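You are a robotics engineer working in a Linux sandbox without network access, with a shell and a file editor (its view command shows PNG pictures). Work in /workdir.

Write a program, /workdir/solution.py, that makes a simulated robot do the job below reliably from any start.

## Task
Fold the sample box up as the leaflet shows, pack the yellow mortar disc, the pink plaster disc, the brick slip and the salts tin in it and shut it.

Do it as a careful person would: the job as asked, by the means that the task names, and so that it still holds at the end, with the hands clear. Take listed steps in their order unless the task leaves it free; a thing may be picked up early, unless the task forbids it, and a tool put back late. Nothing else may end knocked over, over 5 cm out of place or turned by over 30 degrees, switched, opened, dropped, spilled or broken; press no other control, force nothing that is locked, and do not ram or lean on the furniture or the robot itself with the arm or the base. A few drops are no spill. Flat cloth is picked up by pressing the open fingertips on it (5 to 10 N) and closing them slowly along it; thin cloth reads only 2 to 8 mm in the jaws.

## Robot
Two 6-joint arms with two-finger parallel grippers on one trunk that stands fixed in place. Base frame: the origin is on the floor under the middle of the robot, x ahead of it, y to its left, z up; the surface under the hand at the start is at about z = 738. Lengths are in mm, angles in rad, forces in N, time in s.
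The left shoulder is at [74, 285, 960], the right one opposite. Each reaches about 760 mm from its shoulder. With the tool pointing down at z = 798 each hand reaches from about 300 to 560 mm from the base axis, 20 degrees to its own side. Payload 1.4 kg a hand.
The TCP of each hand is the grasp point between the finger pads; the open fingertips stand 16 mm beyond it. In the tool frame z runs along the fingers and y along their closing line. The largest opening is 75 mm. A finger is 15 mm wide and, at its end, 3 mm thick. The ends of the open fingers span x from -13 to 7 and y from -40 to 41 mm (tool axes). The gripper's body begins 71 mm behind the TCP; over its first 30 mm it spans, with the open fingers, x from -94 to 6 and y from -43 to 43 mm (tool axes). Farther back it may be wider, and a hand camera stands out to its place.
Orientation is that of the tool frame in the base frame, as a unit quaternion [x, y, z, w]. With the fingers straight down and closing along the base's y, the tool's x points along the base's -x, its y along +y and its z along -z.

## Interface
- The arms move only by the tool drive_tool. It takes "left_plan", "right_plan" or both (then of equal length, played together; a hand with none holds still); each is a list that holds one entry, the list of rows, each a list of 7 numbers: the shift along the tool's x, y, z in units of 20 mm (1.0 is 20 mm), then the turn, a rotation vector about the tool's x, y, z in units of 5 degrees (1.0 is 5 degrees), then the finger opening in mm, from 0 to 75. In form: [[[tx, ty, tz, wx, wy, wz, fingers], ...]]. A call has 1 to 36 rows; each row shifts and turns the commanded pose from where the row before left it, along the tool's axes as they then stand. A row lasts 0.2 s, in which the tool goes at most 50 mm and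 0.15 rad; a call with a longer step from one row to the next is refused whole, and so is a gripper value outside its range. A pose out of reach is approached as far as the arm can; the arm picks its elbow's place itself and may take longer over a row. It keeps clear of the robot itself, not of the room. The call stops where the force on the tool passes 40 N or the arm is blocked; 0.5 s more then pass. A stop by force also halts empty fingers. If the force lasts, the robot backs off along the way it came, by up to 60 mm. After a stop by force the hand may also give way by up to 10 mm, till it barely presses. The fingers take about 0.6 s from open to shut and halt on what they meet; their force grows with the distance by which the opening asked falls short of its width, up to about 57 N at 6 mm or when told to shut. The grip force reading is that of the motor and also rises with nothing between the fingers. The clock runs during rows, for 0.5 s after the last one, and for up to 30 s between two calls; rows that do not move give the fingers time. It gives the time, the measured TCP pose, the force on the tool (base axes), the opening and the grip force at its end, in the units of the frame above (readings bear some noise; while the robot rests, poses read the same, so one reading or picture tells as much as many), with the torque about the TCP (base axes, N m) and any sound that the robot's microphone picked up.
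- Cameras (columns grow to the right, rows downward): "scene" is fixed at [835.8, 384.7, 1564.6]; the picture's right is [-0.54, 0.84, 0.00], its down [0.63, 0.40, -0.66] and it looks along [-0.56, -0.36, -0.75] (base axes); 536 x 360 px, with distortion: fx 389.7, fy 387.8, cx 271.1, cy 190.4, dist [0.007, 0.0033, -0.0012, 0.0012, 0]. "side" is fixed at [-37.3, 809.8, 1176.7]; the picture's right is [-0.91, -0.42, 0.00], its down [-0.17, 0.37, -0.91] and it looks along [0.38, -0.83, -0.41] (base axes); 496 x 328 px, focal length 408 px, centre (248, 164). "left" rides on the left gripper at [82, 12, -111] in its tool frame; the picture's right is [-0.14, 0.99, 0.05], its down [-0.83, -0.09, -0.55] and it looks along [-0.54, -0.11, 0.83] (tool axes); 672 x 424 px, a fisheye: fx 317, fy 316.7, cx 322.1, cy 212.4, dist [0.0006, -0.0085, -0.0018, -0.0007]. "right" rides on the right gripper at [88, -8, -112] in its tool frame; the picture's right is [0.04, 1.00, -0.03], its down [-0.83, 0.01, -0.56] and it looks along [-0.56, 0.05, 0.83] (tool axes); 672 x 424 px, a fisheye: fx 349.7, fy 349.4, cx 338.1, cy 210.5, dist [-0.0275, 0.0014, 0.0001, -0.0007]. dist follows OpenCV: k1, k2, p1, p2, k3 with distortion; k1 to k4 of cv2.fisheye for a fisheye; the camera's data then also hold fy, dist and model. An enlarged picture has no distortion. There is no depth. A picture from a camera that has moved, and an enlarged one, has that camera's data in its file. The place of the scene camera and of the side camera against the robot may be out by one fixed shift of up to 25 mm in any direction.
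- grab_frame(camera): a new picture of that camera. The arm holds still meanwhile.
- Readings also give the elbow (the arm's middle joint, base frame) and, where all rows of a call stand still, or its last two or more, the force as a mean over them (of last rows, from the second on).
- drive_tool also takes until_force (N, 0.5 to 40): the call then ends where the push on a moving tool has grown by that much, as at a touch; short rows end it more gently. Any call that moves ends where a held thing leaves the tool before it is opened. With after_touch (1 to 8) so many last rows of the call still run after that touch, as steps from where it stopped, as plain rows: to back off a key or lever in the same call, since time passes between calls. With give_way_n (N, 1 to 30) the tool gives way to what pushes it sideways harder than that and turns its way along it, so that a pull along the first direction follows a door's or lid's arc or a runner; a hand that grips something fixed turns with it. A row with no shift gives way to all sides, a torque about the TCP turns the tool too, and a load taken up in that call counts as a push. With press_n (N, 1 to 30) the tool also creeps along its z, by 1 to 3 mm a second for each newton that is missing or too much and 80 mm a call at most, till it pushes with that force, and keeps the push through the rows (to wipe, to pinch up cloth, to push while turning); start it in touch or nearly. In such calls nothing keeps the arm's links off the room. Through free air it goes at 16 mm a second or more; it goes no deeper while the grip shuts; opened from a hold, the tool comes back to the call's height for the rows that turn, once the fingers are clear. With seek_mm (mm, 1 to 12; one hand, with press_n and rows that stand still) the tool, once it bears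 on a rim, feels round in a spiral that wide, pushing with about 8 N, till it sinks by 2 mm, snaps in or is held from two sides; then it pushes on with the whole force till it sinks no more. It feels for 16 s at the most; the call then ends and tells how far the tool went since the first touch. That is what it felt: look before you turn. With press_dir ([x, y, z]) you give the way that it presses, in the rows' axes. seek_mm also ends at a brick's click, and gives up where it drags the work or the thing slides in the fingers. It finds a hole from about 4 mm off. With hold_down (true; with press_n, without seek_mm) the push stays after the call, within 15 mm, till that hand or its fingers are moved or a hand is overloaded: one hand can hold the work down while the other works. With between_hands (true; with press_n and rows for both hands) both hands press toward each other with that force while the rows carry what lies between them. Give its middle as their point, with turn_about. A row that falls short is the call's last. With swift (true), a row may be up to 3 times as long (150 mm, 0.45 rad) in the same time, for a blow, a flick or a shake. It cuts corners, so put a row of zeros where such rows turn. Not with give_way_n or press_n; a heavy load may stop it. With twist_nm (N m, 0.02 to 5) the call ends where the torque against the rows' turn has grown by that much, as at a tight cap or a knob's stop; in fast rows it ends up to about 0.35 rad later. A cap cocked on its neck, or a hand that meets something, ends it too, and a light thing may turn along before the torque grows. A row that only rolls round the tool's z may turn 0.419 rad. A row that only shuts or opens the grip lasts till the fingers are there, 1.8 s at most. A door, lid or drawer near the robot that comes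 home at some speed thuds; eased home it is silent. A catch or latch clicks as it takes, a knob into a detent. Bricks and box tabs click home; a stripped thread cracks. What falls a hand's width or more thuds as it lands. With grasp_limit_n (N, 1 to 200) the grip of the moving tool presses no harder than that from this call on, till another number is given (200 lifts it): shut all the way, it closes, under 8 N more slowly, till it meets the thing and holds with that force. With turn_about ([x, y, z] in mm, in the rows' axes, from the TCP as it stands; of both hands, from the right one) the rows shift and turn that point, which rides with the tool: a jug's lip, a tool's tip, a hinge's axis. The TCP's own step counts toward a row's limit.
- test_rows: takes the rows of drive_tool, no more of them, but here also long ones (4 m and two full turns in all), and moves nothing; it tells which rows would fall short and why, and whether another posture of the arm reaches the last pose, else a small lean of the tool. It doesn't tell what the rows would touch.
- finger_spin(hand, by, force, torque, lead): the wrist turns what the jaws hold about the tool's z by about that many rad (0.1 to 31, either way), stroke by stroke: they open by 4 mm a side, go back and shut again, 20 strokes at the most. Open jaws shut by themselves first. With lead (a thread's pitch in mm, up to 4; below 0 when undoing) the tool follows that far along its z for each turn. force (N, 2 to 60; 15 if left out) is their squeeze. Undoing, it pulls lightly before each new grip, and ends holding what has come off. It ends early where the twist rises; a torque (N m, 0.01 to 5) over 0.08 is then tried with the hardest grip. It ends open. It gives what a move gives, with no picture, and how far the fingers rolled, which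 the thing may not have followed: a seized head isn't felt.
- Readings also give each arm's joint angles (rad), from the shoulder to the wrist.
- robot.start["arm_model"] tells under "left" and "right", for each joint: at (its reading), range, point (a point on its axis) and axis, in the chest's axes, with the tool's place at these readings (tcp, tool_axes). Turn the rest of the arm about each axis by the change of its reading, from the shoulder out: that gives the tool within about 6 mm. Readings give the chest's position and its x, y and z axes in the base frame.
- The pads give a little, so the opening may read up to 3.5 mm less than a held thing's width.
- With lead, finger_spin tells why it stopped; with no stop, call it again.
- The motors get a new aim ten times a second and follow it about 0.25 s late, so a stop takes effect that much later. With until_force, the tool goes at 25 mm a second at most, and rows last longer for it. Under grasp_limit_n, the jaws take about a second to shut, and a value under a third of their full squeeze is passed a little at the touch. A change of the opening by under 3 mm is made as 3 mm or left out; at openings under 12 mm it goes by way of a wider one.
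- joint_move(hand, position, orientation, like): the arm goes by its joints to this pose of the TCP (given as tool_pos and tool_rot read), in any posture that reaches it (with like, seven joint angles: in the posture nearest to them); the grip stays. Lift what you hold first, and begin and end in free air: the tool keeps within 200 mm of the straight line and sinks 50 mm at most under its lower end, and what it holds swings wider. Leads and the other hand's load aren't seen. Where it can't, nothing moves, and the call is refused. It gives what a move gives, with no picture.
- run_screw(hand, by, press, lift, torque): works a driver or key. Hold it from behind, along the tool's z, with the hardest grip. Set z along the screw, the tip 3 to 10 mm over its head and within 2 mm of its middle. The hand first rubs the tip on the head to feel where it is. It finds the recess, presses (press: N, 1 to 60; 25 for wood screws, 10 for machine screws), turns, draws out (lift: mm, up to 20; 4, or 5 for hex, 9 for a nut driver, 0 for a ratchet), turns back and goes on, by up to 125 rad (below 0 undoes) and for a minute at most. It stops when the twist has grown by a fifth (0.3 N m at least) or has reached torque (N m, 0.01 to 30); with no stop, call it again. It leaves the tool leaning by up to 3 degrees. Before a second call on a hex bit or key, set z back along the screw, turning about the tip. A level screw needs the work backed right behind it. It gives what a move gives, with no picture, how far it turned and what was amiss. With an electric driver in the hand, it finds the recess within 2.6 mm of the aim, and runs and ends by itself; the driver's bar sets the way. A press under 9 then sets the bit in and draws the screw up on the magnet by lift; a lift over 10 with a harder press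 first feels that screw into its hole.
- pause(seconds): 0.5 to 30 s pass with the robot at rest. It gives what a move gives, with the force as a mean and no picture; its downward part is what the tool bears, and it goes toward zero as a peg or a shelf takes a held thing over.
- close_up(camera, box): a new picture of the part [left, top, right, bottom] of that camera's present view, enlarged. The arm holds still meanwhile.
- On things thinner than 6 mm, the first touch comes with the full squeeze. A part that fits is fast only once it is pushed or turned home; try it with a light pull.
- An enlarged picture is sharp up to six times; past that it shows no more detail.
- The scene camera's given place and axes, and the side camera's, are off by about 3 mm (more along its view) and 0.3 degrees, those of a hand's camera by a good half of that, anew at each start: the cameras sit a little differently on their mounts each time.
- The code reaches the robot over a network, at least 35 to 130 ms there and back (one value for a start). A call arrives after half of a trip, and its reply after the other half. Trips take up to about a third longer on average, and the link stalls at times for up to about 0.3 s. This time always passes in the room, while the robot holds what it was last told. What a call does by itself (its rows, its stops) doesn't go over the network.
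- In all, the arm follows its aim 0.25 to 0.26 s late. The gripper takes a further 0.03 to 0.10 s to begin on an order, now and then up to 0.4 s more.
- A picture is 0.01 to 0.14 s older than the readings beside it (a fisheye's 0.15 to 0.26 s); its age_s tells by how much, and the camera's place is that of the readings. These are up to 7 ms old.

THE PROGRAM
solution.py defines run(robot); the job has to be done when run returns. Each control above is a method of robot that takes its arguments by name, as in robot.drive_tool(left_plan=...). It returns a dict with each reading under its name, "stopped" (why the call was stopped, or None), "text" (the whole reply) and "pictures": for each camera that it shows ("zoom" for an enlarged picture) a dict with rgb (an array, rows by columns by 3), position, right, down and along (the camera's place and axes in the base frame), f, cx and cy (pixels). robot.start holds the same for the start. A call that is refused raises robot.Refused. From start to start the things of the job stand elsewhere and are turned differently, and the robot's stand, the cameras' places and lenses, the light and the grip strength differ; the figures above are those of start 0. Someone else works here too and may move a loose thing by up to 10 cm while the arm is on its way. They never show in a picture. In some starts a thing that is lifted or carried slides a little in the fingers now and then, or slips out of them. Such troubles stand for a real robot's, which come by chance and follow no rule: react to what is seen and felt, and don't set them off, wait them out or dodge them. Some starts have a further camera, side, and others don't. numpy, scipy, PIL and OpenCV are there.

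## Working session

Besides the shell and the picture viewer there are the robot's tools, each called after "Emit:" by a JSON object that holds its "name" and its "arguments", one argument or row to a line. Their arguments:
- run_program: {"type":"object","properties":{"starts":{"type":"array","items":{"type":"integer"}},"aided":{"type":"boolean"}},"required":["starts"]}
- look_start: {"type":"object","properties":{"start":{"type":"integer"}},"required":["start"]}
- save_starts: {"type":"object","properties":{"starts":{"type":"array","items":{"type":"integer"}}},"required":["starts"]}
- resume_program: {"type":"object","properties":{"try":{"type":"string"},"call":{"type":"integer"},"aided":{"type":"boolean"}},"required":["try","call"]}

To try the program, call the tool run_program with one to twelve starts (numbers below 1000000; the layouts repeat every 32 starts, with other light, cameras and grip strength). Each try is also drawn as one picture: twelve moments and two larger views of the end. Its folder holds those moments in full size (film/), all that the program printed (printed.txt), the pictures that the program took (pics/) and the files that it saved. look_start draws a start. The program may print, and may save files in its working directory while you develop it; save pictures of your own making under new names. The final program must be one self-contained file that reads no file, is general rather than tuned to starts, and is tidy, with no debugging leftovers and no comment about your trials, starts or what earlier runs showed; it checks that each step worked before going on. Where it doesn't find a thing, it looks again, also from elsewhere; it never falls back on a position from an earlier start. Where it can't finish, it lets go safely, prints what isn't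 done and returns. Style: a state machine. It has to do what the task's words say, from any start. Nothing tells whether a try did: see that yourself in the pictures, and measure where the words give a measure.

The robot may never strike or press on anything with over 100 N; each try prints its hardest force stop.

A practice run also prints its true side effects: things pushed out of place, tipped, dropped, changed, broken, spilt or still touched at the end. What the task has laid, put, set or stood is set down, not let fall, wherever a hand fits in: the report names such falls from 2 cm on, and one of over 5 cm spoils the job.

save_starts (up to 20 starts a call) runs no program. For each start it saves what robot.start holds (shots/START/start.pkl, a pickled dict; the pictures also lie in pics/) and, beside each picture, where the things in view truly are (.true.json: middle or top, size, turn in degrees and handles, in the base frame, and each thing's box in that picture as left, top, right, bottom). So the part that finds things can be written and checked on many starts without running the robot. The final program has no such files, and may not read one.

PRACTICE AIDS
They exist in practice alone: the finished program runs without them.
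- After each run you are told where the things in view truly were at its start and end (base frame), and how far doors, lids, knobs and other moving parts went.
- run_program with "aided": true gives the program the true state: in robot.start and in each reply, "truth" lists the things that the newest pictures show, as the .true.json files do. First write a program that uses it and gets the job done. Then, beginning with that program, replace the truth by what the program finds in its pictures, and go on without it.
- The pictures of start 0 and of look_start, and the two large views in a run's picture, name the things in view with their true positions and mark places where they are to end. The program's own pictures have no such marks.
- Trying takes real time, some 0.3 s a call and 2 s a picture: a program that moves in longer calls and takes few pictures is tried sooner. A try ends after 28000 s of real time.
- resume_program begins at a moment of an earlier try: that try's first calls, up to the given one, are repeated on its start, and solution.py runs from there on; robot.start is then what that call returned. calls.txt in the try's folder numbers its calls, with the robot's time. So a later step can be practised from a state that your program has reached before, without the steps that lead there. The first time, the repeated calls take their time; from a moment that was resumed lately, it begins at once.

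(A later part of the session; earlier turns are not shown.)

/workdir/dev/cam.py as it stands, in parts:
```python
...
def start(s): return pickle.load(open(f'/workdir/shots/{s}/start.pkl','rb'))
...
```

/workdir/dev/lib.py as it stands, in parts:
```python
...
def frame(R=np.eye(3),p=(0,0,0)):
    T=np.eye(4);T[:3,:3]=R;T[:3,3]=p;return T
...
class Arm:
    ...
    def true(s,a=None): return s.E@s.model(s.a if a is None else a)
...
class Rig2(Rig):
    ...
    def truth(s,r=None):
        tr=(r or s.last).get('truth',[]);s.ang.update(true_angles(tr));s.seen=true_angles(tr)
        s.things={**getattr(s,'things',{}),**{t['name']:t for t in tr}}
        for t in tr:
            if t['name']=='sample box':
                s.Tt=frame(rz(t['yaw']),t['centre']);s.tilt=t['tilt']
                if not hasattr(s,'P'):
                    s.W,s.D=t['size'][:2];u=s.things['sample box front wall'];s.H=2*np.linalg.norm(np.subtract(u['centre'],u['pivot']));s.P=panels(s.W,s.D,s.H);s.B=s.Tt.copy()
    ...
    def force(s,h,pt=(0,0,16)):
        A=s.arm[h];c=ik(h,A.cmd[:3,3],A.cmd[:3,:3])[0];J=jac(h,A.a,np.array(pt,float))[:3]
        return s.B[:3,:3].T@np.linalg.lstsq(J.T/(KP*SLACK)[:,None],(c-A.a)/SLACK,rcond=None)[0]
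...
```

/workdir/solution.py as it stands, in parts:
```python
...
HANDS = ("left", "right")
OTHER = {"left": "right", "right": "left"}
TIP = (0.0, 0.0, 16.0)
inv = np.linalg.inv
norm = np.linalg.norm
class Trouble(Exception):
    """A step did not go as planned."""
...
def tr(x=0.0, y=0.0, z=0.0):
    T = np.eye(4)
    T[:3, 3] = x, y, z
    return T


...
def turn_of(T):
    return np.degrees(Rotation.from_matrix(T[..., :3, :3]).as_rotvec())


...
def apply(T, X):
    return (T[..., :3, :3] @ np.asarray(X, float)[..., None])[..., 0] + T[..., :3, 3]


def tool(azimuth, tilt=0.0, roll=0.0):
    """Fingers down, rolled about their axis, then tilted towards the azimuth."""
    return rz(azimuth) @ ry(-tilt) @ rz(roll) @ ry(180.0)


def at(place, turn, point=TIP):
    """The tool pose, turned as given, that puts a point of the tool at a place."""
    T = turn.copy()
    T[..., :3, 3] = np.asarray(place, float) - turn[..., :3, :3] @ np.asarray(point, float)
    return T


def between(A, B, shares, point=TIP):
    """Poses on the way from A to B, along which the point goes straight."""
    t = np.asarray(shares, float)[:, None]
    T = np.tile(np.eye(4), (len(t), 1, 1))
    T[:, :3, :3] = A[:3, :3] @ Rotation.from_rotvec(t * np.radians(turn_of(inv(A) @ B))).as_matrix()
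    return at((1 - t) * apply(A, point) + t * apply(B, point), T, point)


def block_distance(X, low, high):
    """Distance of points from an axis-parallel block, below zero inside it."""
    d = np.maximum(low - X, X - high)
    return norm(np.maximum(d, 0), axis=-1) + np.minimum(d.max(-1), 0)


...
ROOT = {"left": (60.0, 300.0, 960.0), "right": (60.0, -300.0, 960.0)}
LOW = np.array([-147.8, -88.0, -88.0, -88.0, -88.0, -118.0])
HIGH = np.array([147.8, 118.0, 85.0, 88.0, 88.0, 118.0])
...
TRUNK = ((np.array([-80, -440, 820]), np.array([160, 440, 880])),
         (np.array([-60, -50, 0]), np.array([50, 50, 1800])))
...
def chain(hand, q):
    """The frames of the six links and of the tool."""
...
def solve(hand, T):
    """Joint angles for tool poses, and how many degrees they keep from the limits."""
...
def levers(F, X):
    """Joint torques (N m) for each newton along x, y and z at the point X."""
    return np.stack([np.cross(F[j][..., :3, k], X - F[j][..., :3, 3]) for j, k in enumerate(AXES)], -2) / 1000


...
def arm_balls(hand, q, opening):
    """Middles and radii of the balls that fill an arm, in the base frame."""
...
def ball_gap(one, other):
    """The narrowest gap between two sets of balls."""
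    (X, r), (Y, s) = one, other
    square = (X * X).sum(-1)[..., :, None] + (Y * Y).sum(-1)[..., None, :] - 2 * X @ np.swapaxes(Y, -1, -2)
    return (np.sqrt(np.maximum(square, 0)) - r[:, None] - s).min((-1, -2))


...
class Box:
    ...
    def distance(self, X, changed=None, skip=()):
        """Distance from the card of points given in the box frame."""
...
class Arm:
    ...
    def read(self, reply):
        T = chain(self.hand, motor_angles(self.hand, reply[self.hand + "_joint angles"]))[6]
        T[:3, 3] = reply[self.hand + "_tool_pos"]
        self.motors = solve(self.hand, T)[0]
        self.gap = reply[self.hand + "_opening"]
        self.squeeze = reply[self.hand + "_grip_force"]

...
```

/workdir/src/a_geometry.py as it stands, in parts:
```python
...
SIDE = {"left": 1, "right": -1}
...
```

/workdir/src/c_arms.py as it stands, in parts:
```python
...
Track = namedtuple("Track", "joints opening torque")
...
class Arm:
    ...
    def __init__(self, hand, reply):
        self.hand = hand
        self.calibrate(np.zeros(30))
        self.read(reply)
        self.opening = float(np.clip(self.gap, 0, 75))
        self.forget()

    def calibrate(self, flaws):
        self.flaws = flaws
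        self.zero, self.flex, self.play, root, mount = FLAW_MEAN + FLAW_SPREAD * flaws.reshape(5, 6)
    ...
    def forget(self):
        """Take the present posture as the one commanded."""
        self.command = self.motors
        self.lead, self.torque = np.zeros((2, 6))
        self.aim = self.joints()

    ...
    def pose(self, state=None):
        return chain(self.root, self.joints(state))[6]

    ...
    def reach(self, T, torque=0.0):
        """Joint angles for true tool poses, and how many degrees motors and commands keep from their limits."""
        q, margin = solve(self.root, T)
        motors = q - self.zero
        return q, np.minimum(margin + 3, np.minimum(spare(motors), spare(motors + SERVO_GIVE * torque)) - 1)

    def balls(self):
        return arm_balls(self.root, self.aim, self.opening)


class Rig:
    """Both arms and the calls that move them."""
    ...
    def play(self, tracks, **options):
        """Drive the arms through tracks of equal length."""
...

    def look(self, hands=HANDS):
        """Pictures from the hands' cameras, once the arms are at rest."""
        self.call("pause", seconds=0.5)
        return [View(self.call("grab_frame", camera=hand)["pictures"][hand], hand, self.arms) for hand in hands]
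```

```bash
cd /workdir && for r in 021 022 023 024; do echo "#### $r"; python3 - <<EOF
s=open('runs/${r}_start0/solution.py').read();i=s.rfind('def main');print(s[i:][:1500] if $((10#$r))>21 else '')
EOF
cut -c1-130 runs/${r}_start0/printed.txt | grep -v look | tail -7; done; for r in 034 036; do python3 - <<EOF
s=open('runs/${r}_start0/solution.py').read();i=s.rfind('def main');print(s[i:])
EOF
cut -c1-150 runs/${r}_start0/printed.txt | grep -v look | tail -22; done
```

```text
#### 021

70 lift o=46.0 gf=8.2 M=-0.48: l[-97.1 25.8 -2.2] e[-3.2 5.8 -7.4] F[1.4 -0.6 -17.1] box[-3 0 0] 0/0 sideL=64
73 open o=74.9 gf=0.1 M=0.09: l[-90.4 22.8 3.9] e[-2.4 2.8 -2.1] F[0.6 -0.2 0.9] box[-1 -1 0] 0/0 sideL=33
76 press o=74.5 gf=0.0 M=0.02: l[-93. 24.2 -3.3] e[-4.8 4.2 -4.8] F[0.1 -0. -19.6] 
78 close o=58.1 gf=3.7 M=-0.40: l[-96.2 24.6 -2.9] e[-3.3 4.6 -4.1] F[0.3 0.2 -21.2] box[-4 0 0] 0/0 
80 lift o=23.6 gf=0.0 M=-0.19: l[-98. 25.9 -1.8] e[4.6 5.9 -12.5] F[0.1 -0.8 -16. ] box[-6 0 0] 0/0 sideL=95
83 open o=74.9 gf=0.1 M=0.09: l[-89.9 23.1 4.1] e[-1.9 3.1 -1.9] F[0.5 -0.2 1.2] box[-1 -2 0] 0/0 sideL=58
saved p4 call 85
#### 022
def main(robot):
    g=Rig2(robot,'p4')
    a=g.W/2;b=g.D/2;H=g.H
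    R=tool(-90,0);y=20
    def T(o,t,d=9,z=1.5): return at([-a+d,y,z],ry(t)@R,(0,o/2,16))
    def sh(t,z=False):
        g.call('grab_frame',camera='right');o=g.last["left_opening"]
        g.show(f'{t} o={o} gf={g.last["left_grip_force"]}',['left']);return o
    RR=tool(70,35,-70);ph=np.array([-20,-110,1])
    g.move(right=[(at(ph+[0,0,30],RR),0),(at(ph,RR),0),(at(ph,RR),0,(0,0,-20))],grasp_limit_n=200)
    g.move([(T(75,0,14,75),75),(T(0,0,-50,75),0),(T(0,0,-50,35),0)])
    def P(th,r=42):
        q=ry(th)@[-r,0,-3];return T(0,0,q[0],q[2])
    for th,w in ((115,0),(115,25),(135,0),(155,0),(170,0),(182,0),(182,20)):
        g.move([P(t) for t in np.arange(th,max(60,g.ang['sideL']-20),-10)[::-1]],v=8)
        if w: g.call('pause',seconds=w)
        sh(th)
        g.move([P(t) for t in np.arange(th,45,-15)]);sh('off')
    g.call('pause',seconds=25);sh('wait')
    g.move(T(0,0,-50,90))
    g.B=g.Tt.copy()
    g.save('p5')

108 off o=4.2 gf=12.1: l[-107.5 22. 38.6] e[18.8 2. 8.4] F[-2.8 -1.2 -6.5] box[1 0 0] -1/0 sideL=77
110 182 o=5.7 gf=14.7: l[-76.7 24.7 34.6] e[-21.8 4.7 33. ] F[4.7 -0.4 -16.8] box[1 0 0] -1/0 sideL=109
112 off o=4.2 gf=16.0: l[-106.5 22. 37.1] e[21.4 2. 8.5] F[-3.3 -1.1 -6.6] box[1 0 0] -1/0 sideL=78
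115 182 o=4.6 gf=14.5: l[-80.6 25.1 34.7] e[-25.7 5.1 33.1] F[5.2 -0.4 -18. ] box[1 0 0] -1/0 sideL=104
117 off o=3.8 gf=14.5: l[-105.9 22. 36.3] e[21.9 2. 7.7] F[-3.4 -1.2 -6.3] box[1 0 0] -1/0 sideL=79
119 wait o=3.8 gf=15.0: l[-105.9 21.9 36.4] e[21.9 1.9 7.8] F[-3.4 -1.2 -6.4] box[1 0 0] -1/0 
saved p5 call 121
#### 023
def main(robot):
    g=Rig2(robot,'p4')
    a=g.W/2;b=g.D/2;H=g.H
    R=tool(-90,0);y=20
    def T(o,t,d=9,z=1.5): return at([-a+d,y,z],ry(t)@R,(0,o/2,16))
    def sh(t,z=False):
        g.call('grab_frame',camera='right');o=g.last["left_opening"]
        g.show(f'{t} o={o} gf={g.last["left_grip_force"]}',['left']);return o
    RR=tool(70,35,-70);ph=np.array([-20,-110,1])
    g.move(right=[(at(ph+[0,0,30],RR),0),(at(ph,RR),0),(at(ph,RR),0,(0,0,-20))],grasp_limit_n=200)
    g.move([(T(75,0,14,75),75),(T(0,0,-50,75),0),(T(0,0,-55,75),0),(T(0,0,-55,35),0)],grasp_limit_n=200)
    def P(th,r=42):
        q=ry(th)@[-r,0,-3];return T(0,0,q[0],q[2])
    for th,w in ((115,0),(115,25),(135,0),(155,0),(170,0),(182,0),(182,20)):
        g.move([P(t) for t in np.arange(th,max(60,g.ang['sideL']-20),-10)[::-1]],v=8)
        if w: g.call('pause',seconds=w)
        sh(th)
        g.move([P(t) for t in np.arange(th,45,-15)]);sh('off')
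    g.call('pause',seconds=25);sh('wait')
    g.move(T(0,0,-50,90))
    g.B=g.Tt.copy()
    g.save('p5')

108 off o=0.0 gf=43.4: l[-127.7 22.9 28.7] e[-1.4 2.9 -1.6] F[0.3 -0.1 -1.1] sideL=73
110 182 o=0.0 gf=42.8: l[-67.2 23.5 22.5] e[-12.2 3.5 20.9] F[3.2 -0.3 -11.6] sideL=138 bearL=-4 fearL=-4
112 off o=0.0 gf=43.8: l[-129.5 23.5 25.7] e[-1.7 3.5 -3. ] F[0.3 -0. -0.8] sideL=77 bearL=-1 fearL=-1
115 182 o=0.0 gf=43.5: l[-65.4 23.1 22.2] e[-10.5 3.1 20.7] F[2.9 -0.3 -11.3] box[1 0 0] -1/0 sideL=140 bearL=-9 fearL=-9
117 off o=0.0 gf=43.2: l[-127.9 22.3 27. ] e[-0. 2.3 -1.7] F[0. 0. -1.3] box[1 0 0] -1/0 sideL=84 bearL=-1 fearL=-1
119 wait o=0.0 gf=43.7: l[-127.9 22.5 27.1] e[-0.1 2.5 -1.6] F[0. -0. -1.3] box[1 0 0] -1/0 
saved p5 call 121
#### 024
def main(robot):
    g=Rig2(robot,'p5')
    a=g.W/2;b=g.D/2;H=g.H
    C=frame(rz(180),(a,30,0));R=rx(15)@tool(90,0)
    g.move((C@at([-25,0,90],R),75));g.look('left')
    pinch_up(g,'left',C,-1,15)
    f=(0,37.5,16);s=H*np.sin(np.radians(g.ang['sideR']))
    def W(th):
        if th<=90: q=ry(th)@[-H,0,-1.5]-[0,0,s];F=ry(th)@[4,0,2] if th<60 else [2,0,0]
        else: q=ry(th)@[s-H,0,-1.5];F=ry(th)@[0,0,3 if th<135 else 8]
        return (C@at(q,R,f),75,C[:3,:3]@F)
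    for L in ((14,),(22,30,40,50),(60,75,90),(105,120,134,138)):
        g.move([W(t) for t in L],pt=f,v=6);sh(g,'left',L[-1],f)
    g.call('pause',seconds=5)
    g.move([(W(138)[0],75),(W(100)[0],75),C@at([-30,0,70],R,f)],pt=f);sh(g,'left','off')
    g.B=g.Tt.copy();g.save('p6')
    rise(g,'right');press(g,'left',[0,50,1],tool(-60,25))
    for n,sx in (('fearL',-1),('fearR',1)):
        R=tool(20,18+10*sx)
        def E(th,dz=0):
            T=links(g.P,{**g.ang,n:th})[n];return at(apply(T,[sx*(a+H-22),3.5-b-38,-6])+[0,0,dz],R)
        g.move(right=[(E(-20,50),0)]);g.look('right');g.move(right=E(-20))
        for th in (120,140,160):
            g.move(right=[E(t) for t in np.arange(th,g.ang[n]-25,-15)[::-1]],v=12);sh(g,'right',th)
            g.move(right=[E(t) for t in np.arange(th,25,-20)]);sh(g,'right','off')
            if g.ang[n]>80: break
        rise(g,'right')
    g.B=g.Tt.copy();g.save('p7')

170 120 o=0.0 gf=42.4: r[131.5 -70.4 40.4] e[0.7 1.3 4.5] F[-0.4 -0.1 -0.5] sideL=84
172 off o=0.0 gf=43.1: r[130.4 -118.6 16.5] e[-0.4 -0.1 -3.3] F[0.7 0.2 -1.5] 
174 140 o=0.0 gf=42.9: r[133.4 -58.6 32.8] e[2.6 1.7 3.8] F[0.8 0.3 -2. ] 
176 off o=0.0 gf=42.9: r[128.9 -119.8 15.4] e[-1.9 -1.4 -4.5] F[0.6 0.3 -1.1] 
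178 160 o=0.0 gf=43.0: r[131.1 -51.6 22.5] e[0.3 0.2 3.8] F[1.2 0.4 -2.1] 
180 off o=0.0 gf=43.0: r[129.4 -118.4 15.5] e[-1.4 0.1 -4.3] F[0.5 0.1 -0.9] 
saved p7 call 182
def main(robot):
    g=Rig2(robot,'033:265');g.B=g.Tt.copy()
    a=g.W/2;b=g.D/2;H=g.H
    pinch_up(g,'right',frame(rz(90),(-8,-b-H-7,0)),1,-15,H-2.4,cams=['right'],d=10,tmax=36)
    R=rx(10)@tool(0,10);f=(0,-37.5,16)
    def W(ph,ro,s=7,F=(0,2,1)):
        T=links(g.P,{'front':ph,'top':ro/2,'inner':ro/2})['inner'];return (at(apply(T,[0,-b-2*H-4.6,-1.5])-[0,0,s],R,f),75,F)
    g.move(right=[at([0,-b-2*H-10,0],R,f),at([0,-b-2*H,-2],R,f),(at([0,-b-2*H-4,-2],R,f),75,(0,4,0))],v=4,pt=f)
    for w in ((5,20,7,(0,4,1)),(15,32,7,(0,4,1)),(30,32),(50,30),(65,25)):
        g.move(right=W(*w),pt=f,v=6)
    sh(g,'right',w[:2],f,cams=['right'])
    g.move(right=[at([0,-b-70,85],R,f),at([0,-b-115,60],R,f),at([0,-b-125,100],R,f)],pt=f,v=15);sh(g,'right','rel',f,cams=['right'])
    o=44;fa=(0,o/2+1.5,16);R=rx(20)@tool(0,10)
    g.move(right=[(at([0,-b-125,110],R,fa),o),at([0,-b-120,45],R,fa)],pt=fa)
    g.move(right=[at([0,-b-80,48],R,fa),at([0,-b-50,75],R,fa),at([0,-b-3,H+35],R,fa)],pt=fa,v=10);sh(g,'right','up',fa,cams=['right'])
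    for ro in (30,60,90):
        g.move(right=[at([0,-b+3.5+36*np.sin(np.radians(t)),H+36*np.cos(np.radians(t))],R,fa) for t in (ro-15,ro)],pt=fa,v=6);sh(g,'right',ro,fa,cams=['right'])
    for z,t in ((H-15,8),(H-33,0)):
        R=rx(t)@tool(0,10)
        g.move(right=(at([0,-b+42,z],R,fa),o,(0,1,0)),pt=fa,v=6);sh(g,'right',z,fa,cams=['right'])
    for o in (30,18,0):
        g.move(right=(at([0,-b-1.5+max(o,10)/2,H-35],R),o),n0=3);sh(g,'right',o,cams=['right'])
    g.move(right=[(at([0,-b+3.5,H-35],R),40)],hold=3);rise(g,'right',110);sh(g,'right','off',cams=['right','left'])

271 touch o=63.1 gf=1.2: r[-16. -144. 0.] e[-8. -3.2 -1.5] F[0.6 0.9 -4.7] 
273 press o=63.5 gf=1.6: r[-18.9 -144.4 -3.1] e[-10.9 -2.6 -4.6] F[-0.4 -0.2 -24.1] 
275 lift o=56.2 gf=11.0: r[-18.5 -145.4 0.7] e[-10.5 1. -4.1] F[0.3 -0. -23.2] top=16 inner=24
278 open o=74.9 gf=0.0: r[-10.9 -143.1 6.3] e[-2.9 -1.3 -1.7] F[0.5 0.1 0.8] top=2 inner=6
285 (65, 25) o=74.9 gf=0.0: r[0. -113. 105.9] e[0. 2.5 2.1] F[-0.3 1.5 0.5] sideL=86 fearL=86 front=64 top=12 inner=16 sideR=83 fearR=85
287 rel o=74.9 gf=0.0: r[-0.7 -213.5 98.9] e[-0.7 0.5 -1.1] F[-0.2 -0.1 3.3] fearL=80 front=28 top=5 inner=9 fearR=76
290 up o=44.1 gf=0.1: r[-2.6 -100.8 87.7] e[-2.6 -8.8 -3.1] F[0. 1.7 -0.1] sideL=84 fearL=87 front=74 top=11 inner=14 sideR=81 fearR=86
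292 30 o=44.1 gf=0.1: r[-2.1 -75.7 87.8] e[-2.1 -8.2 0.8] F[1.1 2.9 -2.8] fearL=91 front=90 fearR=91
294 60 o=43.7 gf=0.0: r[-2.4 -65.6 82.3] e[-2.4 -11.2 8.5] F[1.6 4.8 -6.3] fearL=98 top=20 inner=22 fearR=95
296 90 o=44.1 gf=0.1: r[-1.8 -54.6 67.1] e[-1.8 -5.1 11.3] F[1.5 3.5 -5.6] fearL=99 top=50 sideR=82 fearR=97
298 40.78530272392541 o=43.7 gf=0.0: r[-1.8 -51.9 60.7] e[-1.8 -4.9 19.9] F[1.8 4.4 -9.4] fearL=100 top=56 inner=30 fearR=98
300 22.785302723925412 o=43.7 gf=0.0: r[-1.7 -52.5 53.7] e[-1.7 -5.5 30.9] F[2.3 4.3 -13. ] fearL=98 top=50 inner=52 fearR=97
302 30 o=29.6 gf=0.0: r[0.1 -75.7 49.2] e[0.1 -0.2 28.4] F[2.5 1.1 -12.2] fearL=95 top=55 inner=59 sideR=85 fearR=95
304 18 o=19.4 gf=8.2: r[0.4 -81.2 48.5] e[0.4 0.3 27.7] F[2.5 1.3 -11.1] fearL=92 top=50 inner=84 fearR=92
306 0 o=9.9 gf=51.8: r[0.2 -85.2 48.5] e[0.2 0.3 27.8] F[2.4 1.2 -10.7] sideL=87 fearL=90 top=49 inner=116 sideR=87 fearR=90
310 off o=40.3 gf=0.1: r[-1.1 -85.5 110.3] e[-1.1 -0. 0.3] F[0. -0.3 2.2] fearL=85 front=51 top=28 inner=59 fearR=85
def main(robot):
    g=Rig2(robot,'035:328')
    a=g.W/2;b=g.D/2;H=g.H
    R=tool(0,10)
    for o,z,F in ((36,18,5),(32,11,6),(24,10,3),(0,10,0)):
        g.move(right=(at([0,-b-1.5+max(o,10)/2,z],R),o,(0,0,-F)),n0=3,hold=1);sh(g,'right',o,cams=['right'])
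    g.move(right=[(at([0,-b+3.5,10],R),40)],hold=3);rise(g,'right',110);sh(g,'right','off',cams=['right','left'])

330 36 o=36.1 gf=0.9: r[2. -73.5 20.3] e[2. -1. 2.3] F[0.1 -0.1 -7.6] top=98 inner=46
332 32 o=30.0 gf=1.7: r[-0.4 -76.9 8.3] e[-0.4 -2.4 -2.7] F[-0.2 -0.2 -6.5] inner=59
{'stopped in row 3 (right hand)': 'the held thing left the tool; the commanded pose is now the measured one'}
STOPPED stopped in row 3 (right hand): the held thing left the tool; the commanded pose is now the measured one
334 24 o=22.4 gf=5.0: r[-1.1 -79.9 7.1] e[0. 0. 0.] F[0. 0. 0.] fearL=90 front=89 top=82 inner=82
336 0 o=8.4 gf=56.7: r[-0.5 -83.7 7.7] e[-0.5 1.8 -2.3] F[-0.3 -1.2 4.2] box[0 4 0] -0/0 front=90 top=70 inner=110
340 off o=40.3 gf=0.1: r[-1.6 -85.9 106.4] e[-1.6 -0.4 -3.6] F[-0.2 -0.6 3.9] box[1 3 0] -0/0 inner=109
```

```bash
cd /workdir && for r in 029 030 032 035 038; do echo "#### $r"; python3 - <<EOF
s=open('runs/${r}_start0/solution.py').read();i=s.rfind('def main');print(s[i:][:1300])
EOF
cut -c1-150 runs/${r}_start0/printed.txt | grep -v look | head -11; done
```

```text
#### 029
def main(robot):
    g=Rig2(robot,'028:215')
    a=g.W/2;b=g.D/2;H=g.H
    g.arm['right'].E=np.eye(4)
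    g.move(right=(at([-10,-b-H-20,120],tool(0,10)),75));g.look('right');g.look('right')
    pinch_up(g,'right',frame(rz(90),(0,-b-H-7,0)),1,-10,H-2.4,cams=['right'],d=12,tmax=30)
    R=tool(0,10);f=(0,-37.5,16)
    def W(ph,ro,s=6,F=(0,2,1)):
        T=links(g.P,{'front':ph,'top':ro/2,'inner':ro/2})['inner'];return (at(apply(T,[0,-b-2*H-4.6,-1.5])-[0,0,s],R,f),75,F)
    g.move(right=[at([0,-b-2*H-10,0],R,f),at([0,-b-2*H,-2],R,f),(at([0,-b-2*H-4,-2],R,f),75,(0,4,0))],v=4,pt=f)
    for w in ((5,20,6,(0,4,1)),(15,35,6,(0,4,1)),(30,40),(50,45),(75,45)):
        g.move(right=W(*w),pt=f,v=6);sh(g,'right',w[:2],f,cams=['right'])

226 touch o=65.4 gf=2.4: r[-1.2 -140.6 2.5] e[-1.2 -1.8 1. ] F[0.4 0.9 -5.8] sideR=79 fearR=72
228 press o=65.4 gf=2.5: r[-3.4 -140.7 -0.7] e[-3.4 -0.9 -2.2] F[-0.4 -0.1 -25.4] 
230 lift o=58.5 gf=7.3: r[-3. -143.9 3.4] e[-3. 1.7 -1.4] F[0.2 -0.2 -24.5] top=18 inner=18 fearR=69
233 open o=74.9 gf=0.1: r[-2.8 -139.9 6.6] e[-2.8 -0.1 -1.4] F[0.3 -0.3 1.9] top=3 inner=3 fearR=72
236 (5, 20) o=74.9 gf=0.3: r[2.3 -198.6 23.4] e[2.3 1.7 1.6] F[-0.3 4. 3.1] front=4 top=9 inner=8
238 (15, 35) o=74.9 gf=0.3: r[2. -186.1 52.7] e[2. -1.9 0.6] F[-0.4 4.7 3.7] front=13 top=16 inner=14
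240 (30, 40) o=74.9 gf=0.0: r[1.8 -168.3 78.2] e[1.8 -6.9 1.3] F[-0.5 3.5 3.9] front=28 top=17 inner=16
242 (50, 45) o=74.9 gf=0.0: r[1.6 -128.7 105.3] e[1.6 -4.9 8.6] F[-0.3 2.7 -1.3] front=53 sideR=77 fearR=78
244 (75, 45) o=74.9 gf=0.1: r[2.3 -75.7 108.9] e[2.3 1.5 7.1] F[-0.2 1.8 -1.4] front=86 top=13 inner=11 fearR=88
#### 030
def main(robot):
    g=Rig2(robot,'029:244')
    a=g.W/2;b=g.D/2;H=g.H
    R=tool(0,10);f=(0,-37.5,16)
    g.move(right=[at([0,-b-30,105],R,f),at([0,-b-75,100],R,f),at([0,-b-85,130],R,f)],pt=f,v=15);sh(g,'right','rel',f,cams=['right'])
    o=44;fa=(0,o/2+1.5,16);R=rx(15)@tool(0,10)
    g.move(right=[(at([0,-b-100,125],R,fa),o),at([0,-b-95,70],R,fa)],pt=fa)
    g.move(right=[at([0,-b-50,75],R,fa),at([0,-b-3,H+35],R,fa)],pt=fa,v=10);sh(g,'right','up',fa,cams=['right'])
    for ro in (30,60,90):
        g.move(right=[at([0,-b+3.5+36*np.sin(np.radians(t)),H+36*np.cos(np.radians(t))],R,fa) for t in (ro-15,ro)],pt=fa,v=6);sh(g,'right',ro,fa,cams=['right'])
    for z,t in ((H-15,8),(H-33,0)):
        R=rx(t)@tool(0,10)
        g.move(right=(at([0,-b+42,z],R,fa),o,(0,1,0)),pt=fa,v=6);sh(g,'right',z,fa,cams=['right'])
    for o in (30,18,0):
        g.move(right=(at([0,-b-1.5+max(o,10)/2,H-35],R),o),n0=3);sh(g,'right',o,cams=['right']);print(g.last.get('sound'),g.last['text'][-100:] if o==0 else '')
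    g.move(right=[(at([0,-b+3.5,H-35],R),40)],hold=3);rise(g,'right',110);sh(g,'right','off',cams=['right','left'])

246 rel o=74.9 gf=0.1: r[-0.8 -174.2 126.7] e[-0.8 -0.2 -3.3] F[-0.1 0.2 2.5] front=40 top=6 inner=5
249 up o=44.1 gf=0.2: r[-0.4 -97.8 89.7] e[-0.4 -5.8 -1.1] F[0. 1.1 -0. ] front=80 top=8 inner=7
251 30 o=43.7 gf=0.0: r[-0.3 -76.6 87.7] e[-0.3 -9.1 0.8] F[0.9 2.9 -3.3] fearL=100 front=91 top=12 inner=10 fearR=94
253 60 o=44.1 gf=0.0: r[-0.5 -64.8 83.3] e[-0.5 -10.4 9.6] F[1.5 4.3 -6.5] sideL=78 fearL=125 front=96 top=20 inner=15 fearR=117
255 90 o=44.1 gf=0.2: r[-0.4 -51.5 68.2] e[-0.4 -2. 12.4] F[1.7 3.1 -6.9] sideL=74 fearL=130 front=98 top=50 inner=16 fearR=133
257 40.78530272392541 o=43.7 gf=0.0: r[-0.4 -49.4 66.7] e[-0.4 -2.4 25.9] F[2. 4.5 -11.8] fearL=131 top=52 fearR=135
259 22.785302723925412 o=43.7 gf=0.0: r[0. -49.1 65.9] e[0. -2.1 43.1] F[3.4 4.9 -18.4] fearL=132 fearR=134
261 30 o=29.6 gf=0.1: r[1.5 -69.1 65.3] e[1.5 6.4 44.5] F[4. 1. -17.5] 
None 
263 18 o=17.5 gf=0.5: r[1.7 -64.1 64.6] e[1.7 17.4 43.8] F[4.1 -0.1 -16.2] 
None 
#### 032
def main(robot):
    g=Rig2(robot,'031:181');g.B=g.Tt.copy()
    a=g.W/2;b=g.D/2;H=g.H
    rise(g,'left',75)
    C=frame(rz(0),(-a,10,0));R=rx(-15)@tool(-90,0)
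    def W(th,F=0,r=44): return (C@at(ry(th)@[-r,0,-4],R),0,C[:3,:3]@ry(min(180,th+20))@[0,0,F])
    g.move([(C@at([-30,0,85],R),0)]);g.look('left');g.move((C@at([-30,0,38],R),0))
    for F,w in ((22,3),(22,10),(26,20)):
        g.move([W(t) for t in (75,90,105,120,135)]+[W(142,F)],v=10)
        g.call('pause',seconds=w)
        sh(g,'left',(F,w))
        g.move([W(t) for t in (135,120,100,80,60)],v=10);sh(g,'left','off')
        if g.ang['sideL']>88: break
    rise(g,'left');rise(g,'right');g.B=g.Tt.copy()
    g.move(at([0,170,90],tool(-30,25)))
    for n,sx in (('bearL',-1),('bearR',1)):
        hold_side(g,'right',sx,-38,tool(90,35+6*sx))
        ear(g,'left',n,tool(-55,24+8*sx,20),t0=-65)
        let_go(g,'right')
    g.move(right=at([0,-170,90],tool(30,25)))
    for n,sx in (('fearR',1),('fearL',-1)):
        hold_side(g,'left',sx,42,tool(-90,28))
        ear(g,'right',n,tool(40,24+12*sx,-20),t0=-65)
        let_go(g,'left')

189 (22, 3) o=0.0 gf=43.7: l[-64.2 15.1 17.8] e[0.6 5.1 -12.4] F[6.2 0.6 -16.3] sideL=144 bearL=-17 fearL=-17
191 off o=0.0 gf=43.6: l[-123.4 11. 32.8] e[-0.9 1. -3.3] F[0.3 -0.4 -0.6] sideL=85 bearL=-4 fearL=-4
194 (22, 10) o=0.0 gf=43.5: l[-60.4 13.8 17.7] e[4.4 3.8 -12.6] F[5.7 0.8 -15.7] sideL=147 bearL=-27 fearL=-26
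196 off o=0.0 gf=43.5: l[-122.9 10.4 33.9] e[-0.5 0.4 -2.2] F[0.2 -0.4 -0.9] sideL=88 bearL=-12 fearL=-12
199 (26, 20) o=0.0 gf=44.8: l[-56.7 17. 9.7] e[8.1 7. -20.6] F[5.9 1.8 -15.1] sideL=159 bearL=-69 fearL=-69
201 off o=0.0 gf=44.0: l[-123.2 9.8 35.4] e[-0.8 -0.2 -0.7] F[0.3 -0.6 -1.7] sideL=95 bearL=-38 fearL=-38
214 bearL o=0.0 gf=44.0: l[-69.8 64.7 30.3] e[-4.7 1.1 0.5] F[-0.2 -1.6 -2.9] sideL=90 bearL=137
216 off o=0.0 gf=44.1: l[-67.5 108.9 89.9] e[0.1 -1.6 0.1] F[-0.2 0.9 3.9] bearL=73
228 bearR o=0.0 gf=43.8: l[69.1 63.7 30.2] e[3.9 0.1 0.4] F[1.1 -2. -2.1] box[3 -5 0] -1/0 sideR=90 bearR=131
230 off o=0.0 gf=43.8: l[67.4 109.8 89.6] e[-0.2 -0.7 -0.2] F[-1.4 2.1 4.5] box[3 -5 0] -1/0 bearR=70
243 fearR o=0.0 gf=43.5: r[68.3 -60.9 32.3] e[3.1 2.7 2.6] F[0.9 1. -1.4] box[-3 -1 0] -1/0 fearR=142
#### 035
def main(robot):
    g=Rig2(robot,'032:261');g.B=g.Tt.copy()
    a=g.W/2;b=g.D/2;H=g.H
    for n,sx in (('fearL',-1),('fearR',1)):
        hold_side(g,'left',sx,45,ry(-3*sx)@tool(-90,28))
        ear(g,'right',n,tool(40,24+12*sx,-20),t0=50,t1=145,F=3)
        let_go(g,'left')
    g.move(right=(at([-10,-b-H-20,110],tool(0,10)),75));g.look('right')
    press(g,'left',[0,50,1],tool(-70,32,30))
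    pinch_up(g,'right',frame(rz(90),(0,-b-H-7,0)),1,-15,H-2.4,cams=['right'],d=10,tmax=36)
    R=rx(10)@tool(0,10);f=(0,-37.5,16)
    def W(ph,ro,s=7,F=(0,2,1)):
        T=links(g.P,{'front':ph,'top':ro/2,'inner':ro/2})['inner'];return (at(apply(T,[0,-b-2*H-4.6,-1.5])-[0,0,s],R,f),75,F)
    g.move(right=[at([0,-b-2*H-10,0],R,f),at([0,-b-2*H,-2],R,f),(at([0,-b-2*H-4,-2],R,f),75,(0,4,0))],v=4,pt=f)
    for w in ((5,20,7,(0,4,1)),(15,32,7,(0,4,1)),(30,32),(50,30),(65,25)):
        g.move(right=W(*w),pt=f,v=6)
    sh(g,'right',w[:2],f,cams=['right'])
    g.move(right=[at([0,-b-70,85],R,f),at([0,-b-115,60],R,f),at([0,-b-125,100],R,f)],pt=f,v=15);sh(g,'right','rel',f,cams=['right'])
    o=44;fa=(0,o/2+1.5,16);R=rx(20)@tool(0,10)
    g.move(right=[(at([0,-b-125,110],R,fa),o),at([0,-b-120,45],R,fa)],pt=fa)
    g.move(right=[at([0,-b-80,48],R,fa),at([0,-b-50,75],R,fa),at([0,-b-3,H+35],R,fa)],pt=fa,v=10
271 fearL o=0.0 gf=42.9: r[-80.2 -62.2 30.3] e[-10.8 -3.8 0.5] F[-1.2 2.4 -0.3] sideL=92 fearL=172
273 off o=0.0 gf=43.3: r[-68.3 -111.4 87.7] e[-0.7 -0.8 -2.1] F[-0.4 -0.5 4.6] fearL=112
285 fearR o=0.0 gf=43.4: r[79.4 -54.8 39.1] e[9.9 3.6 9.3] F[1.6 1.6 -1.3] box[1 2 0] 1/0 fearL=92 sideR=92 fearR=160
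287 off o=0.0 gf=43.5: r[64.7 -111.5 86.1] e[-2.9 -1. -3.7] F[-1.8 -1.2 4. ] box[1 2 0] 1/0 fearR=112
299 touch o=63.8 gf=2.2: r[-1.1 -143.4 1.7] e[-1.1 -2.6 0.2] F[0.2 0.9 -5.2] fearR=86
301 press o=63.8 gf=2.9: r[-5.6 -144.5 -1.6] e[-5.6 -2.7 -3.1] F[-0.6 -0.2 -24.5] 
303 lift o=55.9 gf=9.4: r[-3.2 -146.1 2.8] e[-3.2 0.2 -2.1] F[-0. 0.2 -24. ] top=18 inner=23
306 open o=74.9 gf=0.0: r[-2.8 -142.3 6.8] e[-2.8 -0.5 -1.2] F[0.3 -0.2 1.7] top=3 inner=6
313 (65, 25) o=74.9 gf=0.5: r[0.8 -112.1 106.1] e[0.8 3.5 2.3] F[-0.8 1.2 1.7] front=65 top=13 inner=15 sideR=91 fearR=88
315 rel o=74.9 gf=0.0: r[-1.5 -214.6 99.5] e[-1.5 -0.6 -0.5] F[-0.2 -0. 3.2] front=29 top=6 inner=9 fearR=86
318 up o=43.7 gf=0.0: r[-1.3 -101.2 87. ] e[-1.3 -9.2 -3.8] F[-0.4 1.4 0.7] front=75 top=11 inner=13 fearR=89
#### 038
def main(robot):
    g=Rig2(robot,'036:336')
    a=g.W/2;b=g.D/2;H=g.H
    R=tool(0,10);P=lambda z:at([0,-b+4.5,z],R)
    for N in (12,18):
        g.move(right=[(P(10),22)],hold=2);g.move(right=(P(19),22),hold=1);sh(g,'right','open',cams=['right'])
        g.move(right=(P(19),0),hold=5,grasp_limit_n=N);sh(g,'right','shut',cams=['right'])
        for F in (15,25,33):
            g.move(right=(P(17),0,(0,0,-F)),hold=2);sh(g,'right',F,cams=['right'])
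        g.move(right=(P(12),0))
        g.move(right=[(P(12),22)],hold=2);sh(g,'right','open',cams=['right'])
        if g.ang['top']>80: break
    g.move(right=[(P(12),60)],hold=2,grasp_limit_n=200);rise(g,'right',110);sh(g,'right','off',cams=['right'])

339 open o=22.4 gf=0.0: r[-2.6 -84.1 14.7] e[-2.6 0.4 -4.3] F[-0.1 -0.7 4.4] box[1 3 0] -0/0 inner=109
341 shut o=8.7 gf=21.1: r[-2.2 -83.7 16.3] e[-2.2 0.8 -2.7] F[-0.1 -0.7 3.8] box[1 3 0] -0/0 inner=110
343 15 o=8.7 gf=21.0: r[-3.1 -85.6 13.8] e[-3.1 -1.1 -3.2] F[0.4 -0.1 -15.6] box[1 3 0] -0/0 
345 25 o=9.1 gf=21.8: r[-3.9 -85.7 11.6] e[-3.9 -1.2 -5.4] F[0.2 -0.3 -25.1] box[1 3 0] -0/0 top=79 inner=102
{'heard': 'click, click'}
347 33 o=9.1 gf=21.7: r[-8.5 -87.3 4.8] e[-8.5 -2.8 -12.2] F[-0.5 -0.7 -30.1] box[1 3 0] -0/0 top=80 inner=100
350 open o=22.0 gf=0.1: r[-1.9 -84.7 13.4] e[-1.9 -0.2 1.4] F[0.7 0.1 -3.6] box[1 3 0] -0/0 
353 open o=22.0 gf=0.1: r[-2.8 -85.8 12.4] e[-2.8 -1.3 -6.6] F[-0.2 -0.4 5.1] box[1 3 0] -0/0 
355 shut o=8.7 gf=23.6: r[-2.1 -85.6 15.7] e[-2.1 -1.1 -3.3] F[-0.1 -0.3 3.9] box[1 2 0] -0/0 inner=100
357 15 o=8.7 gf=23.6: r[-3.5 -85.9 13.1] e[-3.5 -1.4 -3.9] F[0.3 -0.1 -15.1] box[1 2 0] -0/0 
359 25 o=8.7 gf=23.5: r[-4.2 -86.4 11.6] e[-4.2 -1.9 -5.4] F[0.1 -0.3 -24.5] box[1 2 0] -0/0 
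```

```bash
cd /workdir && cat > src/f_bench.py <<'EOF'
# --------------------------------------------------------------------------
# Moving among the things
# --------------------------------------------------------------------------

Way = namedtuple("Way", "pose opening force", defaults=(None, (0, 0, 0)))


def rest_pose(hand):
    return at((290, 300 * SIDE[hand], 960), tool(0))


class Bench(Rig):
    """The arms, together with what is known of the things around them."""

    def __init__(self, robot):
        super().__init__(robot)
        self.box = None
        self.table = None
        self.samples = {}
        self.random = np.random.default_rng(0)

    def leeway(self, X, radii):
        """The gap between balls and what no step may touch: the trunk and what stands on the table."""
        gap = np.minimum(*(block_distance(X, low, high) for low, high in TRUNK))
        if self.table:
            gap = np.minimum(gap, self.table.room(X))
        return (gap - radii).min(-1)

    def clearance(self, hand, q, opening):
        """The gap between an arm, in each of the given postures, and everything else."""
        X, radii = arm_balls(self.arms[hand].root, q, opening)
        gap = X[..., 2] - (self.box.pose[2, 3] if self.box else TABLE_HEIGHT + 60)
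        if self.box:
            gap = np.minimum(gap, self.box.distance(apply(inv(self.box.pose), X)))
        for sample in self.samples.values():
            gap = np.minimum(gap, sample.distance(X))
        return np.min([(gap - radii).min(-1), self.leeway(X, radii),
                       ball_gap((X, radii), self.arms[OTHER[hand]].balls()) - 3], 0)

    def route(self, hand, goal, opening):
        """Postures that lead clear of everything from the present one to the goal."""
        arm = self.arms[hand]

        def gap(q):
            return np.min([self.clearance(hand, q, o) for o in {arm.opening, opening}], 0)

        def tips(q):
            return apply(chain(arm.root, q)[6], TIP)

        def needed(q):
            away = norm(tips(q)[:, None] - tips(ends), axis=-1) + abs(q[:, None] - ends).max(-1)
            return np.minimum(14, (end_gaps - 2 + 0.08 * away).min(1))

        def steps(a, b):
            return np.linspace(a, b, int((abs(b - a) / (4, 3, 3, 6, 6, 8)).max()) + 2)[1:]

        ends = np.array([arm.aim, goal])
        end_gaps, nodes, known = gap(ends), ends, {}
        for spread in (0, 8, 15, 25, 40):
            if spread:
                raised = [tr(0, 0, z) @ T for T in chain(arm.root, ends)[6] for z in (4 * spread, 6 * spread)]
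                more = solve(arm.root, np.array(raised + [rest_pose(hand)]))[0]
                mixed = self.random.dirichlet([0.3] * len(more), 50) @ more + self.random.normal(0, spread, (50, 6))
                more = np.clip(np.vstack([more, mixed]), LOW + 8, HIGH - 8)
                nodes = np.vstack([nodes, more[gap(more) > needed(more)]])
            cost = norm((nodes[:, None] - nodes) * (2, 2, 2, 1, 1, 0.5), axis=-1) + 5
            for _ in range(80):
                before = dijkstra(cost, indices=1, return_predecessors=True)[1]
                if before[0] < 0:
                    break
                legs, i = [], 0
                while i != 1:
                    legs.append((i, before[i]))
                    i = before[i]
                for i, j in legs:
                    if (i, j) not in known:
                        q = steps(nodes[i], nodes[j])
                        known[i, j] = (gap(q) > needed(q)).all()
                    if not known[i, j]:
                        cost[i, j] = cost[j, i] = np.inf
                if all(known[leg] for leg in legs):
                    return np.vstack([steps(nodes[i], nodes[j]) for i, j in legs])
        raise Trouble(f"the {hand} hand finds no clear way")

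    def travel(self, hand, pose, opening=None):
        """Go through free air to a pose of the base frame."""
        arm = self.arms[hand]
        opening = arm.opening if opening is None else opening
        self.regain(hand)
        goal, margin = arm.reach(pose)
        if margin < -1:
            raise Trouble(f"the {hand} hand can't reach its place")
        joints = self.route(hand, goal, opening)
        self.play({hand: Track(joints, np.full(len(joints), opening), np.zeros_like(joints))})

    def torque(self, hand, q, force, point=TIP):
        frames = chain(self.arms[hand].root, q)
        return (levers(frames, apply(frames[6], point)) @ force[..., None])[..., 0]

    def move(self, ways, step=20, rows=1, hold=0, point=TIP, **options):
        """Lead a point of each tool straight through ways of the box frame, by steps of at most so many mm."""
        last = {hand: Way(self.aimed(hand), self.arms[hand].opening, self.arms[hand].force) for hand in ways}
        paths = {hand: [] for hand in ways}
        for k in range(max(map(len, ways.values()))):
            goals = {hand: ways[hand][min(k, len(ways[hand]) - 1)] for hand in ways}
            count = rows
            for hand, goal in goals.items():
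                change = inv(last[hand].pose) @ goal.pose
                count = max(count, norm(change[:3, 3]) / step, norm(turn_of(change)) / min(6, step / 2),
                            norm(np.subtract(goal.force, last[hand].force)) / 4)
            shares = np.linspace(0, 1, int(count + 0.9) + 1)[1:]
            for hand, goal in goals.items():
                goal = goal._replace(opening=last[hand].opening) if goal.opening is None else goal
                paths[hand] += [Way(T, goal.opening, t * np.array(goal.force) + (1 - t) * np.array(last[hand].force))
                                for T, t in zip(between(last[hand].pose, goal.pose, shares, point), shares)]
                last[hand] = goal
        tracks = {}
        for hand, path in paths.items():
            poses, openings, forces = map(np.array, zip(*path, *path[-1:] * hold))
            joints, margin = solve(self.arms[hand].root, self.box.pose @ poses)
            if margin.min() < -6:
                raise Trouble(f"the {hand} hand can't follow its way")
            tracks[hand] = Track(joints, openings, self.torque(hand, joints, forces @ self.box.pose[:3, :3].T, point))
            self.arms[hand].force = forces[-1]
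        self.play(tracks, **options)

    def aimed(self, hand):
        """The pose in the box frame that a hand was last sent to."""
        return inv(self.box.pose) @ chain(self.arms[hand].root, self.arms[hand].aim)[6]

    def where(self, hand, point=TIP):
        """Where in the box frame a point of the tool has got to."""
        return apply(inv(self.box.pose) @ self.arms[hand].pose(), point)


EOF
python3 - <<'EOF'
p='src/c_arms.py';s=open(p).read()
s=s.replace('''        self.forget()

    def calibrate''','''        self.forget()
        self.adrift = False

    def calibrate''')
s=s.replace('''        self.lead, self.torque = np.zeros((2, 6))
''','''        self.lead, self.torque, self.force = np.zeros(6), np.zeros(6), np.zeros(3)
        self.adrift = True
''')
s=s.replace('''    def look(self''','''    def regain(self, hand):
        """After a stop the commanded pose isn't known exactly: command the present one anew."""
        arm = self.arms[hand]
        if arm.adrift:
            motors = np.clip(arm.motors, LOW + 1, HIGH - 1)
            T = chain(ROOT[hand], motors)[6]
            self.call("joint_move", hand=hand, position=T[:3, 3].tolist(), like=list(arm.reading),
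                      orientation=Rotation.from_matrix(T[:3, :3]).as_quat().tolist())
            arm.forget()
            arm.command, arm.adrift = motors, False

    def look(self''')
open(p,'w').write(s)
EOF
cat > dev/x_survey.py <<'EOF'
import pickle
def run(robot):
    g=Bench(robot);V=[];truth={t['name']:t for t in robot.start.get('truth',[])}
    def call(name,**kw):
        r=Rig.call(g,name,**kw);truth.update({t['name']:t for t in r.get('truth',[])});return r
    g.call=call
    try:
        for h in sorted(HANDS,key=lambda h:-SIDE[h]*g.arms[h].pose()[1,3]): g.travel(h,rest_pose(h),75)
        for x,y,z,az,tilt,roll in ((300,250,980,0,0,0),(330,230,1000,-5,28,0),(330,230,980,0,10,-80),(330,230,980,0,10,80),(240,140,950,-20,-8,0)):
            for h in HANDS: s=SIDE[h];g.travel(h,at((x,s*y,z),tool(s*az,tilt,s*roll)))
            V+=g.look()
    except Trouble as e: print(e)
    pickle.dump((truth,[{**v.__dict__,'arm':v.arm.hand} for v in V]),open('survey.pkl','wb'));print(len(V))
EOF
cat > dev/fake.py <<'EOF'
import sys,pickle,json,glob,runpy,numpy as np
M=runpy.run_path('/workdir/solution.py')
class Fake:
    class Refused(Exception): pass
    def __init__(s,n):
        s.start=pickle.load(open(f'/workdir/shots/{n}/start.pkl','rb'));s.start['truth']=[t for f in glob.glob(f'/workdir/shots/{n}/**/*.true.json',recursive=True) for t in json.load(open(f))['things']];s.st=dict(s.start)
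        s.cmd={h:M['chain'](M['ROOT'][h],M['motor_angles'](h,s.st[h+'_joint angles']))[6] for h in M['HANDS']}
    def drive_tool(s,**kw):
        for h in s.cmd:
            for r in kw.get(h+'_plan',[[]])[0]:
                assert np.linalg.norm(r[:3])*20<=50 and np.linalg.norm(r[3:6])*5<=8.59 and 0<=r[6]<=75,r
                s.cmd[h]=s.cmd[h]@M['rigid'](np.array(r[:6])*[20,20,20,5,5,5]);s.st[h+'_opening']=r[6]
            q=M['solve'](M['ROOT'][h],s.cmd[h])[0];k=1 if h=='right' else -1
            s.st[h+'_tool_pos']=list(s.cmd[h][:3,3]);s.st[h+'_joint angles']=np.radians([k*q[0],q[1],0,q[2]+90,q[3],90-k*q[4],k*q[5]])
        return dict(s.st)
    def pause(s,**kw): return dict(s.st)
    grab_frame=pause
import os;os.chdir('/tmp')
for n in sys.argv[1:]: M['run'](Fake(n))
EOF
cat src/*.py dev/x_survey.py > solution.py; OMP_NUM_THREADS=1 python3 dev/fake.py $(seq 0 31) | tr '\n' ' '
```

```text
10 10 10 10 10 10 10 10 10 10 10 10 10 10 10 10 10 10 10 10 10 10 10 10 10 10 10 10 10 10 10 10 
```

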